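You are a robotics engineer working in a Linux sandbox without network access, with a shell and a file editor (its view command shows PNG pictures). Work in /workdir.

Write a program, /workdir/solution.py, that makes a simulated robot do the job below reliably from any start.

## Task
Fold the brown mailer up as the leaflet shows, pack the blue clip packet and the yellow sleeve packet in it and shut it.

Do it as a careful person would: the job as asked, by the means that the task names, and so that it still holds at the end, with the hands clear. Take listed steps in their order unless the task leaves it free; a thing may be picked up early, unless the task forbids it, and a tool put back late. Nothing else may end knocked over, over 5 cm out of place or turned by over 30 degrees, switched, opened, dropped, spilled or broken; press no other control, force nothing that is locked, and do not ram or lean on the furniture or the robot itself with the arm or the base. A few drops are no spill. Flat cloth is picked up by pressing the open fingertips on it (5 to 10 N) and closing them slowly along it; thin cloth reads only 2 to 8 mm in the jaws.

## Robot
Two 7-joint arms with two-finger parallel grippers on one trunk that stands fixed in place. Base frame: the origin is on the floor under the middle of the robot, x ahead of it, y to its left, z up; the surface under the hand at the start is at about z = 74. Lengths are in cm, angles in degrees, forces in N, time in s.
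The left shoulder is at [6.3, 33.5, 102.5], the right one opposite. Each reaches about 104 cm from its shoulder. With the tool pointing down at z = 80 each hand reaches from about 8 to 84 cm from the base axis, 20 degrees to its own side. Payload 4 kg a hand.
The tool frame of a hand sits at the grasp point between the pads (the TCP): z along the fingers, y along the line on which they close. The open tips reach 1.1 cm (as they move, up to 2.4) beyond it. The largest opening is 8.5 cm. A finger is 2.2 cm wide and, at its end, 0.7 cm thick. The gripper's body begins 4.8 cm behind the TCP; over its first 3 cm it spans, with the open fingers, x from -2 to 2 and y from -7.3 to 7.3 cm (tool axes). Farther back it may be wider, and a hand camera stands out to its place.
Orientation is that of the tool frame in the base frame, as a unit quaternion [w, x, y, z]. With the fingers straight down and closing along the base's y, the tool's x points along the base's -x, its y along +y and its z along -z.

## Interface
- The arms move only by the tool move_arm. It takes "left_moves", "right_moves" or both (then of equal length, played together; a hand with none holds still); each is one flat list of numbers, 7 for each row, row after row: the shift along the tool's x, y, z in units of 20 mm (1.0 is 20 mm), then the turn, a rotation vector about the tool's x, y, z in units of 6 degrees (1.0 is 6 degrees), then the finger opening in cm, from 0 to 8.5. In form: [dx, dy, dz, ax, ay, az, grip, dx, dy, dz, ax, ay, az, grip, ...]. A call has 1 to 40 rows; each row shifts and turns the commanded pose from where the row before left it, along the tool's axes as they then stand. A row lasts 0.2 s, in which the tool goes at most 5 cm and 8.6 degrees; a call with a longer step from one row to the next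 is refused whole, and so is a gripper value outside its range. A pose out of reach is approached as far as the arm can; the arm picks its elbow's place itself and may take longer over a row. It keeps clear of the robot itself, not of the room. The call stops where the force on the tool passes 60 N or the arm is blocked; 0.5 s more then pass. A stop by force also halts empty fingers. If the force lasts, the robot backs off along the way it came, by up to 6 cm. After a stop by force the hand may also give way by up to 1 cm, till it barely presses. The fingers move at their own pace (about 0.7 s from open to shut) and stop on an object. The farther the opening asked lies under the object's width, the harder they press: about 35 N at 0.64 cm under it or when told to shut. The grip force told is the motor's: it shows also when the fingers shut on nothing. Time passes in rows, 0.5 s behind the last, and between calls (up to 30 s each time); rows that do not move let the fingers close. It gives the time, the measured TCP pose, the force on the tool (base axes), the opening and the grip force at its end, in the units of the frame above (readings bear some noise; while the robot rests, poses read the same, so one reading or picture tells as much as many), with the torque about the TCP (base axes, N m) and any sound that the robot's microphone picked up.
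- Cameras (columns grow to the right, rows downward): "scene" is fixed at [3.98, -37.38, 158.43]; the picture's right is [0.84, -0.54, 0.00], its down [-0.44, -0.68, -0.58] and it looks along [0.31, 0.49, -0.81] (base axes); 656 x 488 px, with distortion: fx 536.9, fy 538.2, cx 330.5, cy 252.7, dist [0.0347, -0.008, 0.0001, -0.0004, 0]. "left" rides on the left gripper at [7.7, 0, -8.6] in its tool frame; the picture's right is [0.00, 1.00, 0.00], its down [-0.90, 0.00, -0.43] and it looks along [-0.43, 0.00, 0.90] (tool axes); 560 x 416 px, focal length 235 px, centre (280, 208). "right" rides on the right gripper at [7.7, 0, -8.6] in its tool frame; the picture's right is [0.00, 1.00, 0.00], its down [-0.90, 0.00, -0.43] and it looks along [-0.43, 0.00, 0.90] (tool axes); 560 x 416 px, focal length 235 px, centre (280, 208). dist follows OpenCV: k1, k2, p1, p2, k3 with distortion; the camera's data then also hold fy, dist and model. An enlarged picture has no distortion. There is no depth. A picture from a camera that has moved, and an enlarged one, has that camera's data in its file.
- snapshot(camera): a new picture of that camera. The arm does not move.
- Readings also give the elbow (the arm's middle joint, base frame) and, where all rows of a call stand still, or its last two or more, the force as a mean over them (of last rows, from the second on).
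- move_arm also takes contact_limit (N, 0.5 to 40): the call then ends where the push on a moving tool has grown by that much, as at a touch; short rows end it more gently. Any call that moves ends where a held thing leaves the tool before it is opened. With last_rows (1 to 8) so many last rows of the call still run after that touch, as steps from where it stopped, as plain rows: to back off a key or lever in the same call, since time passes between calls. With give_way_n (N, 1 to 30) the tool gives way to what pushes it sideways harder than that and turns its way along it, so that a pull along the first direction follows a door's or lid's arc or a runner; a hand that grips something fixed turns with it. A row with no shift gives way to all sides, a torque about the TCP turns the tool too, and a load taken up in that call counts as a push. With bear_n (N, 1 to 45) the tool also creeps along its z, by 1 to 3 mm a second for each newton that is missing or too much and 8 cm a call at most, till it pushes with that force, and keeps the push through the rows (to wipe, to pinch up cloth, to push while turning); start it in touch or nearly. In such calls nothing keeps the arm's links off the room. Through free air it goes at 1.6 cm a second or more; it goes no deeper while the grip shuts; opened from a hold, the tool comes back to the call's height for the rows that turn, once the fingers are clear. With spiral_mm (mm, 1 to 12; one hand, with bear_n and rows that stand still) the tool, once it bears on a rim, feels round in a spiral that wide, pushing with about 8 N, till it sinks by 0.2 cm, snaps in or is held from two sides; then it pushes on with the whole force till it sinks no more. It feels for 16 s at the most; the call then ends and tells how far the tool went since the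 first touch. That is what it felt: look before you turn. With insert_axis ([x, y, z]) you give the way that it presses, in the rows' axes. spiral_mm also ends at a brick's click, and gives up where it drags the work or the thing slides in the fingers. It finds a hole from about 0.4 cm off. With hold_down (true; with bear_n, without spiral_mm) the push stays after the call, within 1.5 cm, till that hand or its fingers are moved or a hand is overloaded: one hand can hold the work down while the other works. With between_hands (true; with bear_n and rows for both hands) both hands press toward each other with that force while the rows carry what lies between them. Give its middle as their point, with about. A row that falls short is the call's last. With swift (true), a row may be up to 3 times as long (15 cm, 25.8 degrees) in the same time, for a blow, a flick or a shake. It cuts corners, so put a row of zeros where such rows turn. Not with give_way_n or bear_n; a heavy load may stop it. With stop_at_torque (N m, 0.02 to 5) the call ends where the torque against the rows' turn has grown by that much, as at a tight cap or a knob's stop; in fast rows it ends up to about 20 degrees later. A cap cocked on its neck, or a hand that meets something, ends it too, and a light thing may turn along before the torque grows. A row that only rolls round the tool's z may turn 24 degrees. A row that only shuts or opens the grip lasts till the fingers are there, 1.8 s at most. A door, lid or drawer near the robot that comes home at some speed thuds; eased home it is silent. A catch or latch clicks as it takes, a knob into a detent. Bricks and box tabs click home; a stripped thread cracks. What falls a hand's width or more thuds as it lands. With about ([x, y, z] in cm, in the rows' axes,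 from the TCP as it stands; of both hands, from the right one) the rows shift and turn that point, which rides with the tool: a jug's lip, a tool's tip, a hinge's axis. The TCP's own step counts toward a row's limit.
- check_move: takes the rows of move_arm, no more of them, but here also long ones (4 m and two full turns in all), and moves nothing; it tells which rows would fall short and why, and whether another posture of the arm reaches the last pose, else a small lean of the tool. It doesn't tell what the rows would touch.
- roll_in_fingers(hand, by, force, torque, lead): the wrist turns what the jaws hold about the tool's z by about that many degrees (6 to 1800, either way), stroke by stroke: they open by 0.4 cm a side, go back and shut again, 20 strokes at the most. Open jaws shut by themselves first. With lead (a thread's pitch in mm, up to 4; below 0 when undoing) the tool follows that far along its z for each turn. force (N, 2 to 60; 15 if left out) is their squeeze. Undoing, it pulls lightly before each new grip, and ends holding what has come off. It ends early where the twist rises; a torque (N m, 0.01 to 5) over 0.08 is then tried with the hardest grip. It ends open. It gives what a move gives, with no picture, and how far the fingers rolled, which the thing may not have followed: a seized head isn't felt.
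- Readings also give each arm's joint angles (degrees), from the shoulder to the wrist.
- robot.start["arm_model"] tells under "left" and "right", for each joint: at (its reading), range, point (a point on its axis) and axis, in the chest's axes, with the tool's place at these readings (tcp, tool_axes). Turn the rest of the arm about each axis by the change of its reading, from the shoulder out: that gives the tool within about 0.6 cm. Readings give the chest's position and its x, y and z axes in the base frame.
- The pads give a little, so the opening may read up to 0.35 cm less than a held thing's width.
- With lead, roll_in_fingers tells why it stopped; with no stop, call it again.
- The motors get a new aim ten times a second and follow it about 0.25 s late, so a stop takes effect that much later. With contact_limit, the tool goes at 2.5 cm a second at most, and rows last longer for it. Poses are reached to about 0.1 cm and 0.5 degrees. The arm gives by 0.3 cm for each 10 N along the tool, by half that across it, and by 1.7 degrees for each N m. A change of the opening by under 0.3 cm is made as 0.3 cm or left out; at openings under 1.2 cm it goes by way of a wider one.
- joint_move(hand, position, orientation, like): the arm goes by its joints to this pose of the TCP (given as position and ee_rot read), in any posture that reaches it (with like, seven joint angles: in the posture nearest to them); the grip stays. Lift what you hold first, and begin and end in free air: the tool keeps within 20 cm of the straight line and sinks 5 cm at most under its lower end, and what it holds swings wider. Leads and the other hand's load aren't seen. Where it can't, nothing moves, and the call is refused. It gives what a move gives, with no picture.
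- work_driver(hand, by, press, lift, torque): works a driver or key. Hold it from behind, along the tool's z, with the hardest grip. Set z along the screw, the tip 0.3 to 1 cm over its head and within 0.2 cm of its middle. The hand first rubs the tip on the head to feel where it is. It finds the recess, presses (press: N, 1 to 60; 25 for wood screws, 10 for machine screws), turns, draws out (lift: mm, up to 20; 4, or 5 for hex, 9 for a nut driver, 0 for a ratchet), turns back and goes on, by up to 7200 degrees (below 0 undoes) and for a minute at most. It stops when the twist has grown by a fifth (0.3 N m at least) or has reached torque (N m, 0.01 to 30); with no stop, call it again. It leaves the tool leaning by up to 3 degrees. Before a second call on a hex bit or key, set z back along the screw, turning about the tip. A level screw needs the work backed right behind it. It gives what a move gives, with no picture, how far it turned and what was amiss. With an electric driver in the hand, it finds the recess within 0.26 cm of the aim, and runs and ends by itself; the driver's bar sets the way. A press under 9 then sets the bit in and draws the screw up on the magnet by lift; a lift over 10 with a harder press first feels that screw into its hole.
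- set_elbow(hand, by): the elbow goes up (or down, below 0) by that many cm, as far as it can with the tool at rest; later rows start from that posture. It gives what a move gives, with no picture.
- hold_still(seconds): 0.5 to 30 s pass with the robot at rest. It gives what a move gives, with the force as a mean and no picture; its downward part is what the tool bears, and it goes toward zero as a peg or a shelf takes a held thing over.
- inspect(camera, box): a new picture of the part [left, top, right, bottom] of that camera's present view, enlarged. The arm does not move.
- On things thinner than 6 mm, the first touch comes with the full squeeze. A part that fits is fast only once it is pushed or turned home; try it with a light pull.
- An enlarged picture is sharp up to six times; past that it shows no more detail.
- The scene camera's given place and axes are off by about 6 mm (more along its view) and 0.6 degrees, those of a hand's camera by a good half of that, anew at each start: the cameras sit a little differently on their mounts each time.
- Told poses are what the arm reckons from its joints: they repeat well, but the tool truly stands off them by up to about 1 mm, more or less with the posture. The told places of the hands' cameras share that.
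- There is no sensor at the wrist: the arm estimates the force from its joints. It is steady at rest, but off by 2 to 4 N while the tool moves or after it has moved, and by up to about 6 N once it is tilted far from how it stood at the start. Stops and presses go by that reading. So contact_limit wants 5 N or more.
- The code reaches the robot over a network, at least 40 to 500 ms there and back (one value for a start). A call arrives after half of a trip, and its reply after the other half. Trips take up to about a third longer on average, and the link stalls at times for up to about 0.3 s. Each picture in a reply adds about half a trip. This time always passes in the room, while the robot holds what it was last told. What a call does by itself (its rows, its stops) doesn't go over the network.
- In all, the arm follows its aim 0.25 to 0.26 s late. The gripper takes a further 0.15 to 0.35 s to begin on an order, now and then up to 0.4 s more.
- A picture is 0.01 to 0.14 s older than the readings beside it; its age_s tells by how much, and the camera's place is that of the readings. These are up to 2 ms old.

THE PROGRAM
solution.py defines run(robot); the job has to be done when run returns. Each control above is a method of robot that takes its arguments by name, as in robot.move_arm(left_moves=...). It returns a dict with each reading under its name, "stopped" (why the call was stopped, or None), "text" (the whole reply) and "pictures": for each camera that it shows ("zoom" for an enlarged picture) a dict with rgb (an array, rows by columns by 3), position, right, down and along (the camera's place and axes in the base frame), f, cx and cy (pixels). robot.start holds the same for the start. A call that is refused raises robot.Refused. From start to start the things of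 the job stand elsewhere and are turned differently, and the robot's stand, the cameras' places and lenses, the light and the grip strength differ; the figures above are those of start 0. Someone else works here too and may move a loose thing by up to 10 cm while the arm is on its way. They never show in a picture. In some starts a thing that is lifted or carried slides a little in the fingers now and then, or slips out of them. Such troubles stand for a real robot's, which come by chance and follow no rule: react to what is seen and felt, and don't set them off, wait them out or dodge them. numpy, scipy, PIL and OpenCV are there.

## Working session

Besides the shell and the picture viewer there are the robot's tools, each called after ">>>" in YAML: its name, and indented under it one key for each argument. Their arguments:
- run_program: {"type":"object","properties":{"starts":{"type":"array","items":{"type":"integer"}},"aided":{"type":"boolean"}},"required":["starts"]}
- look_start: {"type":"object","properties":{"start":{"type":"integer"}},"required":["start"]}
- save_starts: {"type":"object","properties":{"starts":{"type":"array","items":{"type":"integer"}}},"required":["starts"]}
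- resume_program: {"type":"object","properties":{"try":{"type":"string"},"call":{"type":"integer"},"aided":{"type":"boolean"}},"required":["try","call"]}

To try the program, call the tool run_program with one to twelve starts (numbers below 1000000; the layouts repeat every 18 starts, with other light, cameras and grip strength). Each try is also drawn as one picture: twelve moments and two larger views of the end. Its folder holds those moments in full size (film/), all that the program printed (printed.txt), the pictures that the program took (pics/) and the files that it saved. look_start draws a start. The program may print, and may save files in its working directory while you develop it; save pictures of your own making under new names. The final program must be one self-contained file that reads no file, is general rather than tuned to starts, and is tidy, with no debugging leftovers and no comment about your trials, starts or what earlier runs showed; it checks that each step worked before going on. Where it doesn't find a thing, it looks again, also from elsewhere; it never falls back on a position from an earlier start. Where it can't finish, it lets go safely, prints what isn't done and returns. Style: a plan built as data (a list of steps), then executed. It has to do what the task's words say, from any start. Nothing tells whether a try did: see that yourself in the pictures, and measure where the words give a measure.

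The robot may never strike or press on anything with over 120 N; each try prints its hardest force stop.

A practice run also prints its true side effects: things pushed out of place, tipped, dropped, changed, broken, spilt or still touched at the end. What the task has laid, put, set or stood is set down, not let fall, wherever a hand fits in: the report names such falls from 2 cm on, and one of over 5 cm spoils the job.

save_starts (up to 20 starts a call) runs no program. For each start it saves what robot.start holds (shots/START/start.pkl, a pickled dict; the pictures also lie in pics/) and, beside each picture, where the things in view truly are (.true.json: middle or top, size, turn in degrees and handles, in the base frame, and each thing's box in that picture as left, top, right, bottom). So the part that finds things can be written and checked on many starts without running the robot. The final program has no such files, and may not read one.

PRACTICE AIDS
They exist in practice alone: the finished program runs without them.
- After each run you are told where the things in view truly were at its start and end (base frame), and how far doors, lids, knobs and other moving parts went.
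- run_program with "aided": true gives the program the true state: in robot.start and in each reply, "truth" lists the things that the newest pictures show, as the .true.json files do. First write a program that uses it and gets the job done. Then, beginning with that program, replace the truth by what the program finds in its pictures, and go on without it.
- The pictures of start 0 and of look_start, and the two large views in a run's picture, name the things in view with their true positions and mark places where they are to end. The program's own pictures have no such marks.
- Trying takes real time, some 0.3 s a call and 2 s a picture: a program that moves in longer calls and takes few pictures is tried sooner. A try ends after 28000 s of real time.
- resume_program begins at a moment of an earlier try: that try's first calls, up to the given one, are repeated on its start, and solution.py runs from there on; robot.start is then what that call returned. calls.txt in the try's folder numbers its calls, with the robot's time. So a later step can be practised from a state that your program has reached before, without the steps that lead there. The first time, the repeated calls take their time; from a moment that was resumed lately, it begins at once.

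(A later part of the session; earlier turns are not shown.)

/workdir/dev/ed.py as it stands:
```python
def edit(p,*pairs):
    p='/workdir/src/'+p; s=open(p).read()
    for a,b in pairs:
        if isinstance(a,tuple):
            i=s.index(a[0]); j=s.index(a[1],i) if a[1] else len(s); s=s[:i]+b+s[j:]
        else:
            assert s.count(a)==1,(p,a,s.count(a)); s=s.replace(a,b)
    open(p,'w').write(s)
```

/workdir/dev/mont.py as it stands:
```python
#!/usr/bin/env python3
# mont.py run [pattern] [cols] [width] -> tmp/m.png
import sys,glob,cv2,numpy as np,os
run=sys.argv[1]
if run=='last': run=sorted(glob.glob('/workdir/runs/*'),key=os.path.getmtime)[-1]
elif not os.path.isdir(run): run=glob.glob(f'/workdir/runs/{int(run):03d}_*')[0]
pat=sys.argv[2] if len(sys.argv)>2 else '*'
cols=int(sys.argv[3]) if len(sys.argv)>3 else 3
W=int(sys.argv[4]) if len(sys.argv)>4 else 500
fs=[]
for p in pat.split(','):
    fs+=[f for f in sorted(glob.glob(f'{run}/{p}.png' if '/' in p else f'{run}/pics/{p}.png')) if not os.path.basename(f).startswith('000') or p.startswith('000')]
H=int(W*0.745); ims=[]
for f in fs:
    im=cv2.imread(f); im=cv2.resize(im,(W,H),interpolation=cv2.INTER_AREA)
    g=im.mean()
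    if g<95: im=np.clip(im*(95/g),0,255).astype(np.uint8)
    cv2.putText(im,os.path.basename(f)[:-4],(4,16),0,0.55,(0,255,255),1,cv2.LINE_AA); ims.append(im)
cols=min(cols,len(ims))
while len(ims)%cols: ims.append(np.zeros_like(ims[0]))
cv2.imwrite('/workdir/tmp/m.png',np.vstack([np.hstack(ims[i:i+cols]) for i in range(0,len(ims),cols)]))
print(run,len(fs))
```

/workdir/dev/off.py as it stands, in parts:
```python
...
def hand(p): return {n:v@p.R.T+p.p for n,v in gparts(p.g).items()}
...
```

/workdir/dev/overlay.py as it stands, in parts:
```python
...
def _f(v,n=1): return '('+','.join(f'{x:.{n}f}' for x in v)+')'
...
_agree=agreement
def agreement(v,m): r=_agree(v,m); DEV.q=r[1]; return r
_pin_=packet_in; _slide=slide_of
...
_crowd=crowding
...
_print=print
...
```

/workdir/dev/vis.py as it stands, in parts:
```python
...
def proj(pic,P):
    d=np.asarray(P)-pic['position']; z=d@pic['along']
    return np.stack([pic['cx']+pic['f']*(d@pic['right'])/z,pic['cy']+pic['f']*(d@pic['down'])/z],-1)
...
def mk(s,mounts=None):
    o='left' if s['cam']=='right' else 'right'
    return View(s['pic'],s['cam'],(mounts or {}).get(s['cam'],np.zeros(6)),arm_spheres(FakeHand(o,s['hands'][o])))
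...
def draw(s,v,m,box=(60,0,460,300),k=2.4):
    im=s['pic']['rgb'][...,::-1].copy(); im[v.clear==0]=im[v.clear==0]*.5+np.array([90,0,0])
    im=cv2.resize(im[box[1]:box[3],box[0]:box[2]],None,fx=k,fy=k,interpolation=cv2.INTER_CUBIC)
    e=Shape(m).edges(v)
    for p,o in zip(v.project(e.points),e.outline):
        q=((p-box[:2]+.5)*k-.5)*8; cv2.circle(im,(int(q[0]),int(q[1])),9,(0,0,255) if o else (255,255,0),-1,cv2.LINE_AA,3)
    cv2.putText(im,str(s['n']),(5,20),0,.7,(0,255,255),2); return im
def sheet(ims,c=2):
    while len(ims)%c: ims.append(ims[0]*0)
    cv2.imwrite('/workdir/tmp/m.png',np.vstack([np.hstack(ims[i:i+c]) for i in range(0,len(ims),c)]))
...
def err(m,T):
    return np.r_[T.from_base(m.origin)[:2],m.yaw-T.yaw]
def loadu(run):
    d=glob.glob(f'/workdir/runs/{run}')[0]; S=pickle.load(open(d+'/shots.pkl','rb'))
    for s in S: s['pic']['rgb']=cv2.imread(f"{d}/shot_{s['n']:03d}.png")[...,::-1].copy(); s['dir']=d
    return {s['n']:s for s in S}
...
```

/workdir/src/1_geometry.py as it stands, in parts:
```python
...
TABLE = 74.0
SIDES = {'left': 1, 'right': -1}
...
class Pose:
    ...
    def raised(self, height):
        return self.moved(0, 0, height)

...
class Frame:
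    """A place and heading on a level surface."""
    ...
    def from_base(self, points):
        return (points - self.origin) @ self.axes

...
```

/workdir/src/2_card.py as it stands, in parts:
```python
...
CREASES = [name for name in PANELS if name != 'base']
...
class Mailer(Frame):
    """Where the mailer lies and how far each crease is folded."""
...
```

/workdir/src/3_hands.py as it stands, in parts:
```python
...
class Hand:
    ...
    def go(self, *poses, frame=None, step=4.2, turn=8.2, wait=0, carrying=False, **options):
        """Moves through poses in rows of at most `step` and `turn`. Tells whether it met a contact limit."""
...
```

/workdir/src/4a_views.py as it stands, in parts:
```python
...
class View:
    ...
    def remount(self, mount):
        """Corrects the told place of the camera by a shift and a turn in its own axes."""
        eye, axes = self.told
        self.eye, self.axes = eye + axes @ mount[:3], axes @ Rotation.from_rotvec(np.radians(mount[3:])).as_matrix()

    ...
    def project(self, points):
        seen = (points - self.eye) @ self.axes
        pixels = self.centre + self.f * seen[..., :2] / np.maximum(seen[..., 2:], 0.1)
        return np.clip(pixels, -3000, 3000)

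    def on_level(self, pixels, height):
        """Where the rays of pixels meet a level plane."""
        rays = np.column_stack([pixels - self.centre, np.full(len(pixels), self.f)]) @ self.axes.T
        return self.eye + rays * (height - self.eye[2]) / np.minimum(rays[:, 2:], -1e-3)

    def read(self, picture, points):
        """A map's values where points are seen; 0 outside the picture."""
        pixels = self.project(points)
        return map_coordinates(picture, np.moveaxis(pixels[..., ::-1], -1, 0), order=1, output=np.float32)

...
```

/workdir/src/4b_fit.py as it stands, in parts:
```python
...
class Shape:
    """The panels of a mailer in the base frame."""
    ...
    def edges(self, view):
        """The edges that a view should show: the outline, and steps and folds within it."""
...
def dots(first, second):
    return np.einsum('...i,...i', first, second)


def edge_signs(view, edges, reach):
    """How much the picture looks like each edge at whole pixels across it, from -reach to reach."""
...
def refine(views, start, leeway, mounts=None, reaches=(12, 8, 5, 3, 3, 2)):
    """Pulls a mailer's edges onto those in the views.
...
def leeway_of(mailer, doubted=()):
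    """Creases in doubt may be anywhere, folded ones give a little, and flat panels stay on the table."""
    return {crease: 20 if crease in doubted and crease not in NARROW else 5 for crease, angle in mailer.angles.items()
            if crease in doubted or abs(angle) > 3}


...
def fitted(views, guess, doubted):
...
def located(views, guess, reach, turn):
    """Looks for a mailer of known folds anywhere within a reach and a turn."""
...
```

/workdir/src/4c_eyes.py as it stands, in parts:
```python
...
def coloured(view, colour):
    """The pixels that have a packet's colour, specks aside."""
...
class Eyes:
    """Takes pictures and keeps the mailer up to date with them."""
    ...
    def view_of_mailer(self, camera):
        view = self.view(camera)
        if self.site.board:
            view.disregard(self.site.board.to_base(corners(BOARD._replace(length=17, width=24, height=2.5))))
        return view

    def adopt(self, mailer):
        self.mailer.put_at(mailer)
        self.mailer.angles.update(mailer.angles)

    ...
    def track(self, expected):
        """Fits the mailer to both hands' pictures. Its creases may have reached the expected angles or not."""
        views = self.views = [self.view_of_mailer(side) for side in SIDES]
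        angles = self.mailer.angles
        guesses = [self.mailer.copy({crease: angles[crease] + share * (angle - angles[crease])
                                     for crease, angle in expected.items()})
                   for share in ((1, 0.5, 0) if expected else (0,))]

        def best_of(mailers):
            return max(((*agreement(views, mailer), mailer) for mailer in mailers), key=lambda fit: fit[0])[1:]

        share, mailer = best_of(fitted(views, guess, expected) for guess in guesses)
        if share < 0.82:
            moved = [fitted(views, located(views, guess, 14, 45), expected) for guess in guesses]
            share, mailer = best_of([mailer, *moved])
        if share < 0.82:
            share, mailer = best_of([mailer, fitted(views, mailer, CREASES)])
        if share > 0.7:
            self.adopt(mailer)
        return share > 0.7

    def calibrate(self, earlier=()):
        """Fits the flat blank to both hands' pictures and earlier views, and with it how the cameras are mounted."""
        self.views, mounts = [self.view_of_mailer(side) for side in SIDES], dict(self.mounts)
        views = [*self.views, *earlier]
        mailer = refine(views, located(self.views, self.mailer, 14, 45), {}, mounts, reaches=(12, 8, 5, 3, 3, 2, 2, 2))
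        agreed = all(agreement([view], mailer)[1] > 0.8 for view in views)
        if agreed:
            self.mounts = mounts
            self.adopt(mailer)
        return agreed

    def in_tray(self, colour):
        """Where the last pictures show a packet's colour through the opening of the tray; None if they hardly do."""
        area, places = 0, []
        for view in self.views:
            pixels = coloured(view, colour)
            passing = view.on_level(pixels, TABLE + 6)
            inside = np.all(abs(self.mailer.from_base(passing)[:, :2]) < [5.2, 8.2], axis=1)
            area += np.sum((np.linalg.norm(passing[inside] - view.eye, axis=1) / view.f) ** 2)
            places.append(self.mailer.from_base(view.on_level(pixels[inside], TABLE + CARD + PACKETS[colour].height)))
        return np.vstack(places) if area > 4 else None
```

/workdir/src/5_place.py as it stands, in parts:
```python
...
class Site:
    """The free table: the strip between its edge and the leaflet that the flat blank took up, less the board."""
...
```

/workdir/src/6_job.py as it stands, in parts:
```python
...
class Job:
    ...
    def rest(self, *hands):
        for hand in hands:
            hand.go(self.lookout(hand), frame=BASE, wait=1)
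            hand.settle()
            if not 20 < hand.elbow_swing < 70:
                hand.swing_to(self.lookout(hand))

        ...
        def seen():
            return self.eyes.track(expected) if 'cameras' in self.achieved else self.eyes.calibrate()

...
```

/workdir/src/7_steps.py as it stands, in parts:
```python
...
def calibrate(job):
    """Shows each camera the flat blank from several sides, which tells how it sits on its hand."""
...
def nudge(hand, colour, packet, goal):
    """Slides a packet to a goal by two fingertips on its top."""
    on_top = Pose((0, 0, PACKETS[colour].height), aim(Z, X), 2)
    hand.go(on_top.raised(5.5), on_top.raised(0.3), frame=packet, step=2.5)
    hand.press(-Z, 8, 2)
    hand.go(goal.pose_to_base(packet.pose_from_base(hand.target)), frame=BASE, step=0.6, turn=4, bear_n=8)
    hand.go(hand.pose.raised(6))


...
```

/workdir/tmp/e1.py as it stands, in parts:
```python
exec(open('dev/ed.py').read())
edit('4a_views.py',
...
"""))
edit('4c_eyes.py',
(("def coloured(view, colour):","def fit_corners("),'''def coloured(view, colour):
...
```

```bash
cd /workdir; cat > tmp/d6.py <<'E'
exec(open('dev/vis.py').read())
import re,types
st=int(sys.argv[1]); run=f'061_start{st}'; S=loadu(run); L=open(f'runs/{run}/log.txt').read().split('\n'); out=[]
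def eyes_for(shots,m,mounts):
    e=Eyes(None,None,m,Site()); e.mounts=dict(mounts); e.view_of_mailer=lambda side:mk(shots[side],e.mounts); return e
ns=sorted(S); first=[n for n in ns if S[n]['cam']=='left'][0]
b=S[first]['belief']; e=eyes_for({'left':S[first],'right':S[first+1]},Mailer(*b[:3]),{s:np.zeros(6) for s in SIDES})
ok=e.calibrate(); out.append(f"two {ok} "+' '.join(f'{_agree([v],e.mailer)[1]:.2f}' for v in e.views)+f' {_f([e.mailer.x,e.mailer.y,e.mailer.yaw])}')
C=[n for n in ns if S[n]['step']=='adjust the cameras'][:7]; b=S[C[0]]['belief']
e=eyes_for({'left':S[C[5]],'right':S[C[6]]},Mailer(*b[:3]),e.mounts); V=[mk(S[n],e.mounts) for n in C[:5]]
ok=e.calibrate(V); out.append(f"all {ok} "+' '.join(f'{_agree([v],e.mailer)[1]:.2f}' for v in V+e.views)); M=e.mounts
if st not in(54,56):
    worst=0
    for i,l in enumerate(L):
        m=re.match(r'~ @(\d+) track',l)
        if m and 'pack' not in S[int(m.group(1))]['step'] and 'shut' not in S[int(m.group(1))]['step']:
            n=int(m.group(1)); b=S[n]['belief']; mm=Mailer(*b[:3],b[3])
            for k in(n-1,n):
                v=mk(S[k],M); p=mm.from_base(v.on_level(coloured(v,'yellow'),TABLE+3)); worst=max(worst,np.sum(np.all(abs(p[:,:2])<[12,14],axis=1)))
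    out.append(f'stray yellow {worst}'); seen=set()
    for i,l in enumerate(L):
        m=re.match(r'~ (blue|yellow) (\S+)',l); n=re.match(r'(\d+) snap',L[i-1])
        if m and n and 'pack' in S[int(n.group(1))]['step']:
            s=S[int(n.group(1))]; c=m.group(1); v=mk(s,M); p=_pin_(v,c,lambda q:75.4)
            job=types.SimpleNamespace(packets={c:p},mailer=Frame(*s['belief'][:3]))
            key=(c,round(p.x),round(p.y))
            if key not in seen: out.append(f"{c[0]}{s['n']} {m.group(2)[:-6]}) -> {_f([p.x,p.y,p.yaw%180])} crowd {_crowd(job,v,c):.1f}")
            seen.add(key)
        if ' slide ' in l:
            s=S[int(n.group(1))]; c=l.split()[2]; out.append(f"slide {c[0]} {_slide(mk(s,M),c,s['hands']['right'][0]-[0,0,.35],Frame(*s['belief'][:3]).axes)}")
_print(st,' | '.join(out))
E
for s in 54 55 56 58 59 60 62 64 66 67 69 71; do OMP_NUM_THREADS=1 python3 tmp/d6.py $s & done; wait
```

```text
54 two True 0.94 0.97 (30.0,19.9,10.7) | all False 0.10 0.69 0.93 0.87 0.91 0.81 0.96
56 two True 0.99 0.99 (38.6,18.2,-27.0) | all True 0.99 0.98 0.99 0.99 0.98 0.99 1.00
58 two True 0.98 0.99 (40.3,23.4,36.3) | all True 0.98 0.98 0.99 0.97 0.98 0.98 0.98 | stray yellow 0 | b10 (49.1,-15.5,5.0) -> (49.0,-15.7,5.0) crowd 0.0 | b12 (48.1,-16.7,10.5) -> (48.3,-16.5,5.7) crowd 0.0 | slide b [-0.07  0.47  4.94] | y289 (49.0,-25.5,5.4) -> (49.0,-25.4,6.2) crowd 0.0 | slide y [-0.    0.13  2.21]
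69 two True 0.99 0.99 (36.5,17.2,31.6) | all True 0.98 0.97 0.98 0.98 0.98 0.99 0.99 | stray yellow 0 | b10 (46.6,-26.6,151.1) -> (46.2,-26.5,159.8) crowd 0.0 | b12 (46.9,-25.6,-13.8) -> (47.4,-25.4,165.8) crowd 0.0 | slide b [ 0.09 -0.1   1.74] | y288 (49.4,-16.8,-13.1) -> (49.5,-16.7,166.3) crowd 0.0 | slide y [-0.05 -0.62  1.1 ]
60 two True 0.99 0.99 (41.0,18.1,22.3) | all True 0.98 0.97 0.99 0.99 0.98 0.99 0.99 | stray yellow 0 | b10 (52.9,-18.0,22.4) -> (52.8,-18.2,22.3) crowd 0.0 | b12 (53.0,-19.3,23.1) -> (53.3,-19.1,22.8) crowd 0.0 | slide b [0.1  0.15 1.92] | y286 (49.8,-10.8,23.0) -> (49.8,-10.7,23.0) crowd 0.0 | slide y [ 0.02 -0.06  1.62] | slide y [ 0.01 -0.08  1.18]
66 two True 0.99 0.99 (35.8,18.5,5.9) | all True 0.98 0.97 0.99 0.98 0.98 0.98 0.99 | stray yellow 0 | b10 (48.5,-12.0,125.2) -> (47.8,-12.4,135.2) crowd 0.0 | b12 (54.2,-20.4,125.9) -> (54.5,-20.2,125.7) crowd 0.0 | slide b [ 0.1  -0.42  0.16] | y299 (49.6,-23.3,129.0) -> (49.6,-23.3,128.7) crowd 0.0 | y301 (51.6,-21.6,134.5) -> (51.7,-21.6,134.5) crowd 0.0 | slide y [-0.03 -0.56  2.08]
62 two True 0.98 0.99 (41.0,20.5,30.2) | all True 0.98 0.98 0.98 0.98 0.98 0.98 0.99 | stray yellow 0 | b11 (51.1,-23.4,44.9) -> (50.7,-23.2,44.9) crowd 0.0 | b13 (51.0,-23.9,49.4) -> (51.4,-23.5,49.3) crowd 0.0 | b274 (49.1,-21.5,53.8) -> (49.1,-21.3,54.0) crowd -1.6 | slide b [ 0.04 -0.29  1.96] | y329 (43.5,-17.0,49.3) -> (43.5,-17.0,49.4) crowd 0.0 | slide y [-0.06  0.18  0.63]
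64 two True 0.99 0.99 (39.2,18.6,-0.8) | all True 0.98 0.98 0.99 0.99 0.99 0.99 0.99 | stray yellow 0 | b10 (45.8,-17.3,67.4) -> (45.8,-17.4,67.4) crowd 0.0 | b12 (45.8,-17.8,72.0) -> (45.9,-17.6,72.1) crowd 0.0 | b293 (42.8,-16.5,70.4) -> (42.8,-16.6,70.6) crowd -1.6Traceback (most recent call last):
  File "/workdir/tmp/d6.py", line 26, in <module>
    key=(c,round(p.x),round(p.y))
                 ^^^
AttributeError: 'NoneType' object has no attribute 'x'
Traceback (most recent call last):
  File "/workdir/tmp/d6.py", line 26, in <module>
    key=(c,round(p.x),round(p.y))
                 ^^^
AttributeError: 'NoneType' object has no attribute 'x'
Traceback (most recent call last):
  File "/workdir/tmp/d6.py", line 26, in <module>
    key=(c,round(p.x),round(p.y))
                 ^^^
AttributeError: 'NoneType' object has no attribute 'x'
Traceback (most recent call last):
  File "/workdir/tmp/d6.py", line 26, in <module>
    key=(c,round(p.x),round(p.y))
                 ^^^
AttributeError: 'NoneType' object has no attribute 'x'
```

```bash
cd /workdir; sed -i "s/if m and n and 'pack' in S/if m and n and 'pack the' in S/" tmp/d6.py; for s in 55 59 67 71; do OMP_NUM_THREADS=1 python3 tmp/d6.py $s & done; wait; sed -n '/^## 3/,/^# try 2/p' runs/061_start54/log.txt | cut -c1-170; cat > tmp/d7.py <<'E'
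exec(open('dev/vis.py').read())
S=loadu('061_start54'); ims=[]
for n in (44,48,58):
    s=S[n]; v=mk(s); ims.append(draw(s,v,Mailer(*s['belief'][:3]),(0,0,560,416),1.1))
sheet(ims,3)
E
python3 tmp/d7.py
```

```text
59 two True 0.98 0.98 (38.1,6.4,29.5) | all True 0.98 0.98 0.98 0.97 0.97 0.98 0.99 | stray yellow 0 | b268 (43.1,-26.8,33.6) -> (43.2,-26.9,31.6) crowd 0.0 | slide b [ 0.08 -0.08  1.06] | y285 (47.9,-34.5,31.2) -> (47.9,-34.5,32.8) crowd 0.0 | slide y [-0.07  0.34  3.67]
55 two True 0.99 0.99 (39.0,20.8,-10.2) | all True 0.99 0.98 0.98 0.98 0.98 0.98 0.99 | stray yellow 0 | b325 (48.3,-18.5,64.6) -> (48.3,-18.6,64.6) crowd 0.0 | slide b [ 0.12 -0.88  0.18] | y342 (56.5,-22.3,64.3) -> (56.5,-22.4,65.0) crowd 0.0 | slide y [0.07 0.01 0.32]
71 two True 0.97 0.98 (32.2,18.1,-29.2) | all True 0.99 0.97 0.98 0.97 0.97 0.98 0.98 | stray yellow 0 | b297 (39.8,-20.6,77.3) -> (39.9,-20.6,77.6) crowd 0.0 | b308 (41.5,-23.1,80.5) -> (41.6,-23.1,80.5) crowd 0.6 | slide b [ 0.09 -0.16 -0.14] | y336 (49.1,-22.4,80.9) -> (49.1,-22.5,80.6) crowd 0.0 | slide y [ 0.18 -0.35 -0.7 ] | y356 (49.0,-22.5,81.9) -> (49.0,-22.5,81.4) crowd 0.0 | slide y [-0.02  0.06  1.71]
67 two True 0.99 0.98 (46.4,16.8,19.7) | all True 0.98 0.98 0.98 0.97 0.97 0.99 0.98 | stray yellow 0 | b270 (43.9,-23.2,52.5) -> (43.9,-23.1,52.1) crowd -1.5 | slide b [-0.06 -0.27  2.26] | y308 (38.5,-18.5,56.7) -> (38.5,-18.6,57.0) crowd 0.0 | y310 (38.5,-18.6,59.5) -> (38.5,-18.6,58.5) crowd 0.0 | y314 (38.5,-18.5,59.1) -> (38.5,-18.5,58.5) crowd 0.0 | y324 (38.6,-18.5,58.6) -> (38.5,-18.5,58.3) crowd 0.0
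## 3 adjust the cameras @42
# try 1 adjust the cameras at (32.6,20.0,28.8) FR=16 BA=2 LI=-2 FL=2 lfe=-8 lbe=2 lw=-2 lo=6 li=-9 rfe=-8 rbe=2 ro=5 ri=-9
43 move t73 l14 (7.04,4.26,24.47) F(-1,-0,0) w8.5/0 q(118,83,-64) s-52
44 snap t73
45 move t78 l14 (1.75,16.44,25.59) F(1,-1,-2) w8.5/0 q(132,78,61) s0
46 join t79 l0 (1.75,16.34,25.62) F(1,-1,-1) w8.5/0 q(131,78,60) s0
47 move t82 l11 (8.32,8.55,21.52) F(0,-1,-0) w8.5/0 q(122,54,84) s5
48 snap t82
49 move t86 l11 (1.76,16.48,25.57) F(2,-1,-0) w8.5/0 q(132,77,61) s0
50 join t87 l0 (1.80,16.36,25.57) F(2,-0,-0) w8.5/0 q(132,77,61) s0
51 move t90 r11 (4.45,-9.75,20.20) F(-1,-0,1) w8.3/0 q(82,52,66) s24
52 snap t90
53 move t94 r13 (1.82,-9.69,22.14) F(-1,-1,-0) w8.3/0 q(90,48,-9) s9
54 snap t94
55 move t98 r13 (4.62,-12.44,19.84) F(-1,1,-0) w8.3/0 q(85,48,76) s28
56 snap t98
57 move t101 r11 (-1.80,-17.31,26.77) F(1,0,-1) w8.3/0 q(102,43,142) s48
58 snap t101
59 snap t101
! @59 calibrate False 0.1s d(0.0,0.0,0.0) (0.00,0.00,0.00,0.00,0.00,0.00) (0.00,0.00,0.00,0.00,0.00,0.00)
60 snap t101
61 snap t101
~ @61 track True 0.2s d(0.0,0.0,-0.0) q0.85
# try 2 adjust the cameras at (32.6,20.0,28.7) FR=17 BA=2 LI=-2 FL=2 lfe=-7 lbe=2 lw=-2 lo=6 li=-11 rfe=-9 rbe=2 ro=5 ri=-9
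```

View /workdir/tmp/m.png

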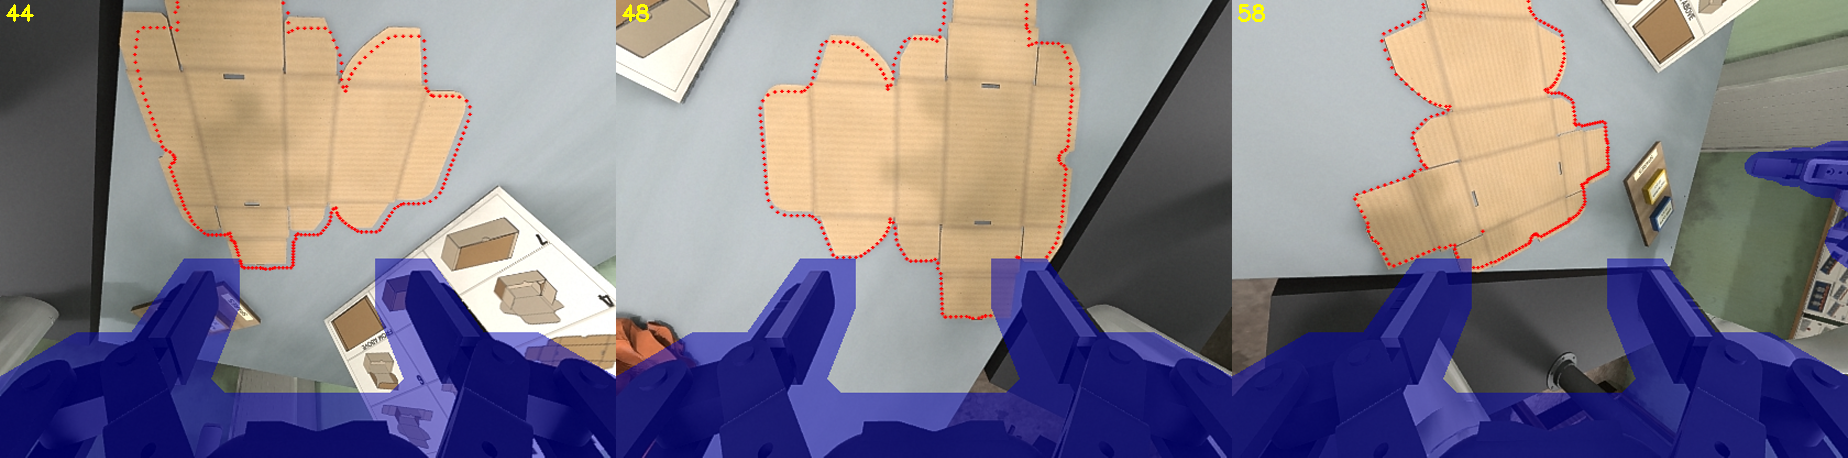

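```bash
cd /workdir; cat > tmp/d8.py <<'E'
exec(open('dev/vis.py').read())
S=loadu('061_start54')
for C in ((44,48,52,54,56,58,59),(63,67,71,73,75,77,78)):
  for reaches in ((12,8,5,3,3,2,2,2),(20,16,12,8,5,3,3,2,2,2),(24,20,16,12,12,8,8,5,5,3,3,2,2,2)):
    V=[mk(S[n]) for n in C]; M={s:np.zeros(6) for s in SIDES}
    m=refine(V,Mailer(*S[44]['belief'][:3]),{},M,reaches); _print(len(reaches),' '.join(f'{_agree([v],m)[1]:.2f}' for v in V),M['left'],M['right'])
import glob
for d in sorted(glob.glob('runs/061_*')):
    for l in open(d+'/log.txt'):
        if 'calibrate True' in l: _print(d[-2:],l[l.index(') (')+1:].strip())
E
OMP_NUM_THREADS=1 python3 tmp/d8.py
```

```text
8 0.09 0.88 0.98 0.96 0.98 0.85 0.98 [-0.26 -0.3   0.37  0.13 -0.37  0.02] [-0.07 -0.27  0.02  0.09 -0.29  0.24]
10 0.09 0.88 0.98 0.96 0.98 0.86 0.98 [-0.26 -0.3   0.37  0.13 -0.37  0.02] [-0.07 -0.27  0.02  0.09 -0.29  0.24]
14 0.09 0.88 0.98 0.96 0.98 0.85 0.98 [-0.26 -0.3   0.37  0.13 -0.37  0.02] [-0.07 -0.27  0.02  0.09 -0.29  0.24]
8 0.14 0.69 0.98 0.96 0.98 0.98 0.98 [-0.19 -0.18  0.18  0.49 -0.08  0.22] [-0.1  -0.28  0.02  0.09 -0.25  0.3 ]
10 0.14 0.69 0.98 0.96 0.98 0.98 0.98 [-0.19 -0.18  0.18  0.49 -0.08  0.22] [-0.1  -0.28  0.02  0.09 -0.25  0.3 ]
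14 0.14 0.68 0.98 0.96 0.98 0.98 0.98 [-0.18 -0.18  0.17  0.49 -0.07  0.22] [-0.1  -0.28  0.02  0.09 -0.26  0.3 ]
55 (0.12,-0.05,-0.44,-0.25,0.18,-0.33) (0.15,0.05,0.75,-0.04,0.22,0.05)
58 (-0.13,-0.07,0.17,-0.02,-0.08,-0.06) (-0.24,0.10,-0.63,-0.33,0.11,-0.60)
59 (0.08,-0.13,-0.25,0.25,0.01,0.32) (0.49,-0.06,0.33,-0.03,-0.01,-0.12)
60 (-0.12,0.27,0.03,-0.10,-0.21,0.15) (-0.07,-0.04,0.22,-0.26,0.26,-0.06)
62 (-0.20,0.18,0.13,-0.12,0.14,-0.11) (0.14,-0.01,0.47,-0.23,0.13,-0.21)
64 (-0.35,0.31,0.06,-0.05,-0.28,0.30) (-0.02,-0.16,-0.25,-0.29,0.15,-0.10)
66 (-0.06,-0.08,-0.05,-0.08,0.04,0.04) (0.05,0.12,0.34,0.13,-0.21,0.33)
67 (-0.06,0.27,-0.06,-0.14,-0.28,-0.16) (-0.09,-0.00,-0.50,-0.10,-0.16,0.02)
69 (-0.10,0.07,0.23,-0.00,-0.29,-0.30) (-0.02,0.25,0.73,-0.15,-0.03,0.09)
71 (-0.02,-0.05,-0.41,-0.09,0.00,-0.17) (0.24,-0.03,0.34,-0.20,-0.09,-0.24)
```

```bash
cd /workdir; for s in 54 55 58 59 62 71; do sed -n '/^## 3/,/^= 3/p' runs/061_start$s/log.txt | grep "move.* l" | head -3 | cut -c1-90 | tr '\n' '|'; echo; done; cat > tmp/d9.py <<'E'
exec(open('dev/vis.py').read())
S=loadu('061_start54')
for n in (44,63,82,48,67,86,58,60):
    s=S[n]; _print(n,s['pic'].get('age_s'),np.array(s['pic']['position']),np.array(s['pic']['along']),s['hands']['left'][0])
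V=[mk(S[n]) for n in (52,54,56,59)]; M={s:np.zeros(6) for s in SIDES}
m=refine(V,Mailer(*S[44]['belief'][:3]),{},M,(12,8,5,3,3,2,2,2))
for n in (44,63,82,48,67,86,58,60):
    v=mk(S[n]); 
    def cost(x):
        v.remount(x); e=Shape(m).edges(v); return -np.mean(np.clip(edge_signs(v,e,0)[:,0],0,1)[e.outline])
    M2={'left':np.zeros(6)}
    import copy
    g=refine.__globals__; 
    mm=refine([v],m,{},M2,(24,20,16,12,8,5,3,2,2)); _print(n,M2['left'],err(mm,m),_agree([v],mm)[1])
E
OMP_NUM_THREADS=1 python3 tmp/d9.py
```

```text
43 move t73 l14 (7.04,4.26,24.47) F(-1,-0,0) w8.5/0 q(118,83,-64) s-52|45 move t78 l14 (1.75,16.44,25.59) F(1,-1,-2) w8.5/0 q(132,78,61) s0|47 move t82 l11 (8.32,8.55,21.52) F(0,-1,-0) w8.5/0 q(122,54,84) s5|
40 move t56 l13 (6.94,4.14,24.38) F(0,1,-1) w8.5/0 q(103,59,-113) s14|42 move t60 l13 (-2.22,16.37,25.51) F(1,1,-1) w8.5/0 q(126,51,-11) s58|43 move t63 l13 (8.29,8.44,21.51) F(0,1,0) w8.5/0 q(103,71,33) s64|
16 move t23 l15 (7.05,4.24,24.30) F(-1,1,0) w8.5/0 q(109,55,-122) s8|18 move t28 l15 (3.93,16.02,25.61) F(1,1,-0) w8.5/0 q(121,70,48) s5|20 move t33 l10 (8.34,8.52,21.53) F(-0,-1,1) w8.5/0 q(112,52,53) s27|
16 move t43 l14 (7.00,4.31,24.35) F(0,-0,0) w8.5/0 q(106,68,-102) s-36|18 move t48 l14 (5.58,16.11,26.34) F(1,0,0) w8.5/0 q(125,45,-17) s43|19 move t51 l11 (8.28,8.51,21.56) F(1,-1,1) w8.5/0 q(113,51,12) s41|
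17 move t29 l14 (7.05,4.22,24.40) F(1,1,-2) w8.5/0 q(106,56,-119) s10|19 move t33 l14 (1.95,16.39,25.61) F(1,2,-1) w8.5/0 q(124,68,46) s5|21 move t38 l11 (8.23,8.49,21.45) F(-2,3,-1) w8.5/0 q(109,54,52) s30|
41 move t58 l14 (6.96,4.27,24.39) F(-1,1,2) w8.5/0 q(116,58,-105) s-6|43 move t62 l14 (3.44,16.68,26.32) F(-2,-2,1) w8.5/0 q(125,62,8) s41|44 move t65 l12 (8.28,8.53,21.57) F(-1,1,0) w8.5/0 q(119,54,38) s41|
44 0.046 [ 31.97  35.73 106.  ] [ 0.31 -0.55 -0.77] [36.72 27.14 98.47]
63 0.038 [ 32.02  35.67 105.87] [ 0.3  -0.55 -0.78] [36.63 27.1  98.26]
82 0.034 [ 32.14  35.68 105.98] [ 0.31 -0.54 -0.78] [36.84 27.19 98.39]
48 0.039 [ 38.52  27.92 106.98] [-0.12  0.1  -0.99] [35.78 31.52 95.52]
67 0.048 [ 38.5   27.9  107.04] [-0.13  0.1  -0.99] [35.71 31.46 95.57]
86 0.022 [ 38.76  27.93 106.9 ] [-0.13  0.1  -0.99] [35.86 31.53 95.46]
58 0.046 [ 30.48  43.31 107.95] [-0.12 -0.65 -0.75] [26.28 35.23 99.58]
60 0.019 [ 30.48  43.31 107.95] [-0.12 -0.65 -0.75] [26.28 35.23 99.58]
44 [ 0.01 -0.09  0.13 -0.24  0.36  0.29] [-0.61  0.86 -0.  ] 0.9811371314158496
63 [ 0.01 -0.07  0.11 -0.24  0.33  0.26] [-0.52  0.91 -0.14] 0.9764720409959341
82 [ 0.01 -0.1   0.13 -0.21  0.39  0.3 ] [-0.64  0.76  0.21] 0.971052374157491
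48 [-0.03 -0.07  0.44 -0.03 -0.01 -0.  ] [-0.51  0.03 -0.39] 0.9696757831451446
67 [-0.03 -0.07  0.44 -0.01  0.01 -0.  ] [-0.44  0.03 -0.4 ] 0.9719458113159685
86 [-0.03 -0.07  0.44 -0.03  0.02  0.  ] [-0.45  0.02 -0.38] 0.9727996339962914
58 [-0.12 -0.05  0.15  0.25 -0.08  0.18] [-0.35  0.19 -0.38] 0.9833624735491977
60 [-0.12 -0.05  0.15  0.25 -0.08  0.18] [-0.35  0.19 -0.39] 0.9839614269933895
```

```bash
cd /workdir; cat > tmp/d10.py <<'E'
exec(open('dev/vis.py').read())
for st in (54,56,55,58,59,60,62,64,66,67,69,71):
    S=loadu(f'061_start{st}'); C=[n for n in sorted(S) if S[n]['step']=='adjust the cameras'][:7]; R={}
    m0=Mailer(*S[C[0]]['belief'][:3])
    for side in SIDES:
        V=[mk(S[n]) for n in C if S[n]['cam']==side]; M={side:np.zeros(6)}
        m=refine(V,m0,{},M,(20,16,12,8,5,3,2,2,2)); R[side]=(m,M[side],[_agree([v],m)[1] for v in V],[err(refine([v],m,{},None,(8,5,3,2)),m) for v in V])
    _print(st,'L-R',err(R['left'][0],R['right'][0]),'L',R['left'][1],np.array(R['left'][2]),'worst',[round(float(max(np.hypot(*e[:2]) for e in R[s][3])),2) for s in SIDES])
E
OMP_NUM_THREADS=1 python3 tmp/d10.py; python3 dev/mont.py runs/061_start54 'film/*' 4 450 | head -3; ls runs/061_start54/film
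```

```text
54 L-R [-0.73  0.45 -0.39] L [ 0.11  0.22  0.47 -0.25  0.04  0.15] [0.98 0.97 0.66] worst [0.62, 0.01]
56 L-R [-0.07 -0.16 -0.12] L [-0.13  0.33 -0.49 -0.29  0.    0.03] [0.99 0.98 0.99] worst [0.03, 0.02]
55 L-R [ 0.06 -0.06 -0.06] L [ 0.12 -0.06 -0.43 -0.26  0.14 -0.18] [0.99 0.98 0.98] worst [0.01, 0.02]
58 L-R [0.24 0.02 0.44] L [-0.17 -0.07  0.17 -0.   -0.05 -0.03] [0.98 0.98 0.98] worst [0.01, 0.06]
59 L-R [-0.12  0.04  0.39] L [ 0.09 -0.03 -0.39  0.22  0.08  0.2 ] [0.98 0.98 0.98] worst [0.04, 0.02]
60 L-R [-0.01  0.07  0.29] L [-0.11  0.34  0.04 -0.01 -0.18 -0.02] [0.98 0.98 0.99] worst [0.03, 0.01]
62 L-R [ 0.12 -0.18  0.15] L [-0.23  0.22  0.2  -0.01  0.14  0.08] [0.99 0.98 0.98] worst [0.04, 0.02]
64 L-R [-0.05 -0.03  0.24] L [-0.34  0.35  0.07 -0.   -0.24  0.11] [0.99 0.98 0.99] worst [0.07, 0.06]
66 L-R [-0.01  0.21  0.08] L [ 0.01 -0.05 -0.07 -0.08 -0.06 -0.05] [0.98 0.98 0.99] worst [0.05, 0.03]
67 L-R [0.02 0.01 0.11] L [-0.07  0.28 -0.06 -0.13 -0.27 -0.17] [0.98 0.98 0.99] worst [0.01, 0.02]
69 L-R [0.07 0.07 0.01] L [-0.1   0.07  0.21 -0.01 -0.35 -0.2 ] [0.98 0.97 0.99] worst [0.02, 0.02]
71 L-R [ 0.08 -0.1   0.21] L [-0.02 -0.05 -0.41 -0.07 -0.   -0.12] [0.99 0.97 0.98] worst [0.02, 0.02]
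runs/061_start54 12
00_0s.png
01_6s.png
02_18s.png
03_34s.png
04_54s.png
05_66s.png
06_85s.png
07_101s.png
08_120s.png
09_136s.png
10_162s.png
11_176s.png
```

```bash
cd /workdir; cat > tmp/d11.py <<'E'
exec(open('dev/vis.py').read())
S=loadu('061_start54')
V=[mk(S[n]) for n in (52,54,56,59)]; M={s:np.zeros(6) for s in SIDES}
m=refine(V,Mailer(*S[44]['belief'][:3]),{},M,(12,8,5,3,3,2,2,2)); _print(m.x,m.y,m.yaw)
# full camera pose against the mailer as the right camera places it
for n in (7,41,44,48,58,63,67):
    v=mk(S[n]); mt=np.zeros(6); mm=m if n>40 else refine([mk(S[8],M)],Mailer(*S[9]['belief'][:3]),{})
    for reach in (24,16,8,4,2,2,2):
        e=Shape(mm).edges(v); sg=edge_signs(v,e,reach); k=sg.argmax(1); ok=e.outline&(sg.max(1)>.6)
        tgt=v.project(e.points+e.across*(e.pixel*(k-reach))[:,None])[ok]; nrm=(v.project(e.points+e.across*e.pixel[:,None])-v.project(e.points))[ok]; nrm/=np.linalg.norm(nrm,axis=1)[:,None]
        def res(x): v.remount(x); return dots(v.project(e.points[ok])-tgt,nrm)
        r=least_squares(res,mt,loss='soft_l1'); mt=r.x; v.remount(mt)
    _print(n,mt,'base shift',v.told[1]@mt[:3],'base turn',v.told[1]@mt[3:],round(float(np.std(r.fun)),2))
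E
OMP_NUM_THREADS=1 python3 tmp/d11.py; python3 dev/mont.py runs/061_start54 './film/01_6s,./film/05_66s,./film/08_120s' 3 600
```

```text
32.57625807398831 20.0301388489765 27.697214803116093
7 [-0.5   0.08  0.39  1.05  0.37  0.45] base shift [-0.23  0.14 -0.58] base turn [-0.28 -1.1   0.41] 0.53
41 [-0.18 -0.08  0.27  0.74  0.04  0.22] base shift [ 0.01 -0.04 -0.34] base turn [ 0.08 -0.71  0.3 ] 0.3
44 [ 0.17  0.18  0.61 -0.86  0.92  0.62] base shift [ 0.4  -0.38 -0.36] base turn [-0.22 -1.38  0.1 ] 0.46
48 [-0.54  0.27  0.52  0.51  0.03 -0.38] base shift [ 0.29  0.54 -0.5 ] base turn [-0.41 -0.25  0.41] 0.51
58 [-0.16 -0.01  0.28  0.86  0.02  0.22] base shift [-0.06 -0.06 -0.32] base turn [ 0.12 -0.8   0.37] 0.3
63 [ 0.14  0.07  0.61 -1.09  0.86  0.44] base shift [ 0.33 -0.33 -0.43] base turn [-0.5  -1.35  0.2 ] 0.54
67 [-0.46  0.15  0.52  0.35  0.02 -0.35] base shift [ 0.26  0.4  -0.52] base turn [-0.27 -0.18  0.37] 0.5
runs/061_start54 3
```

View /workdir/tmp/m.png

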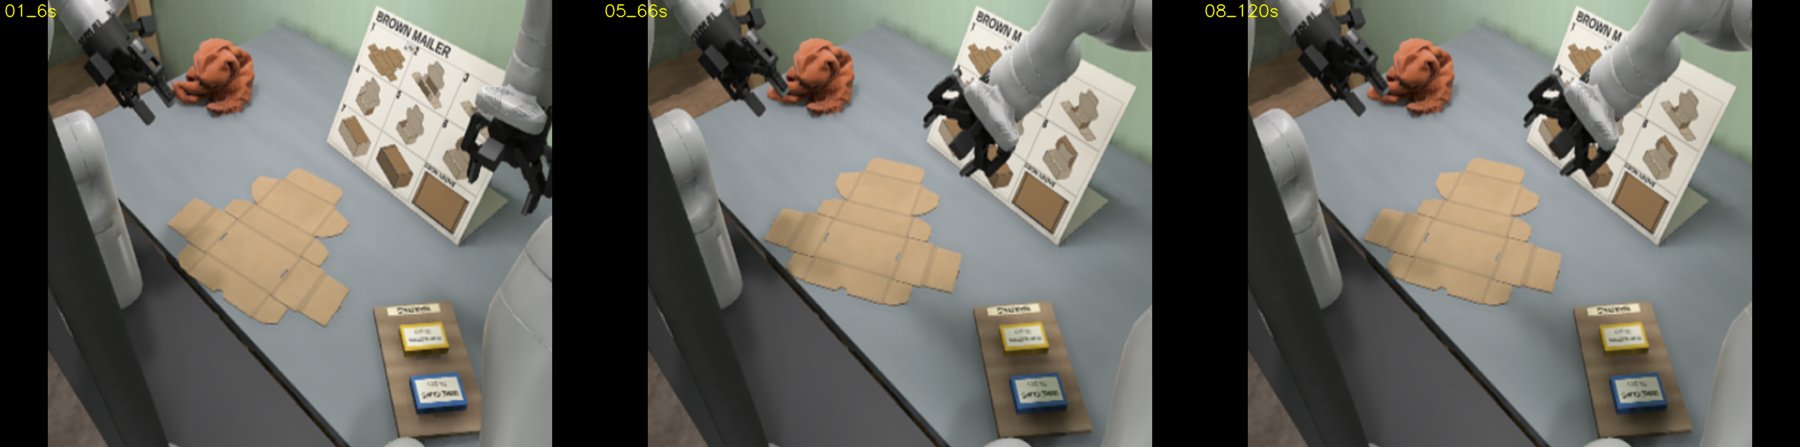

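```bash
cd /workdir; cat > tmp/e2.py <<'E'
exec(open('dev/ed.py').read())
edit('4c_eyes.py',
("""        if share < 0.82:
            share, mailer = best_of([mailer, fitted(views, mailer, CREASES)])
""","""        if share < 0.88:
            share, mailer = best_of([refine(views, mailer, leeway_of(mailer, expected), dict(self.mounts))])
        if share < 0.82:
            share, mailer = best_of([mailer, fitted(views, mailer, CREASES)])
"""),
(("    def calibrate(self, earlier=()):","    def in_tray("),'''    def calibrate(self, earlier=()):
        """Fits the flat blank to both hands' pictures, and with it how the cameras sit on their mounts.

        Earlier views add to the fit. Up to two of them are left out if they disagree with the rest.
        """
        self.views, mounts = [self.view_of_mailer(side) for side in SIDES], dict(self.mounts)
        mailer, earlier = located(self.views, self.mailer, 14, 45), list(earlier)
        for _ in range(3):
            mailer = refine(self.views + earlier, mailer, {}, mounts, reaches=(12, 8, 5, 3, 3, 2, 2, 2))
            shares = [agreement([view], mailer)[1] for view in earlier + self.views]
            if min(shares) > 0.85:
                self.mounts = mounts
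                self.adopt(mailer)
                return True
            if earlier:
                del earlier[np.argmin(shares[:len(earlier)])]
        return False

'''))
E
python3 tmp/e2.py; OMP_NUM_THREADS=1 python3 tmp/d6.py 54; ./build.py; sed -n '/^def carry_in/,/^def arrange/p' src/7_steps.py | head -5
```

```text
54 two True 0.94 0.97 (30.0,19.9,10.7) | all True 0.08 0.91 0.98 0.97 0.98 0.98 0.98
def carry_in(job, colour):
    """Brings a packet in over the right wall and sets it in its half of the tray, the hand leaning off the wall."""
    hand, mailer = job.right, job.mailer
    taken, v = grasp_packet(job, colour), SLOTS[colour]
    beside = holding(-2.2, -14, 7.6, taken.grip)
```

```bash
cd /workdir; cat > tmp/e3.py <<'E'
exec(open('dev/ed.py').read())
edit('7_steps.py',
("""    hand.go(on_top.raised(5.5), on_top.raised(0.3), frame=packet, step=2.5)
""","""    hand.go(on_top.raised(5.5), frame=packet)
    hand.go(on_top.raised(0.3), frame=packet, step=2, contact_limit=10)
"""))
E
python3 tmp/e3.py; ./build.py; cp -r src tmp/src_063
```

```text
(no output)
```

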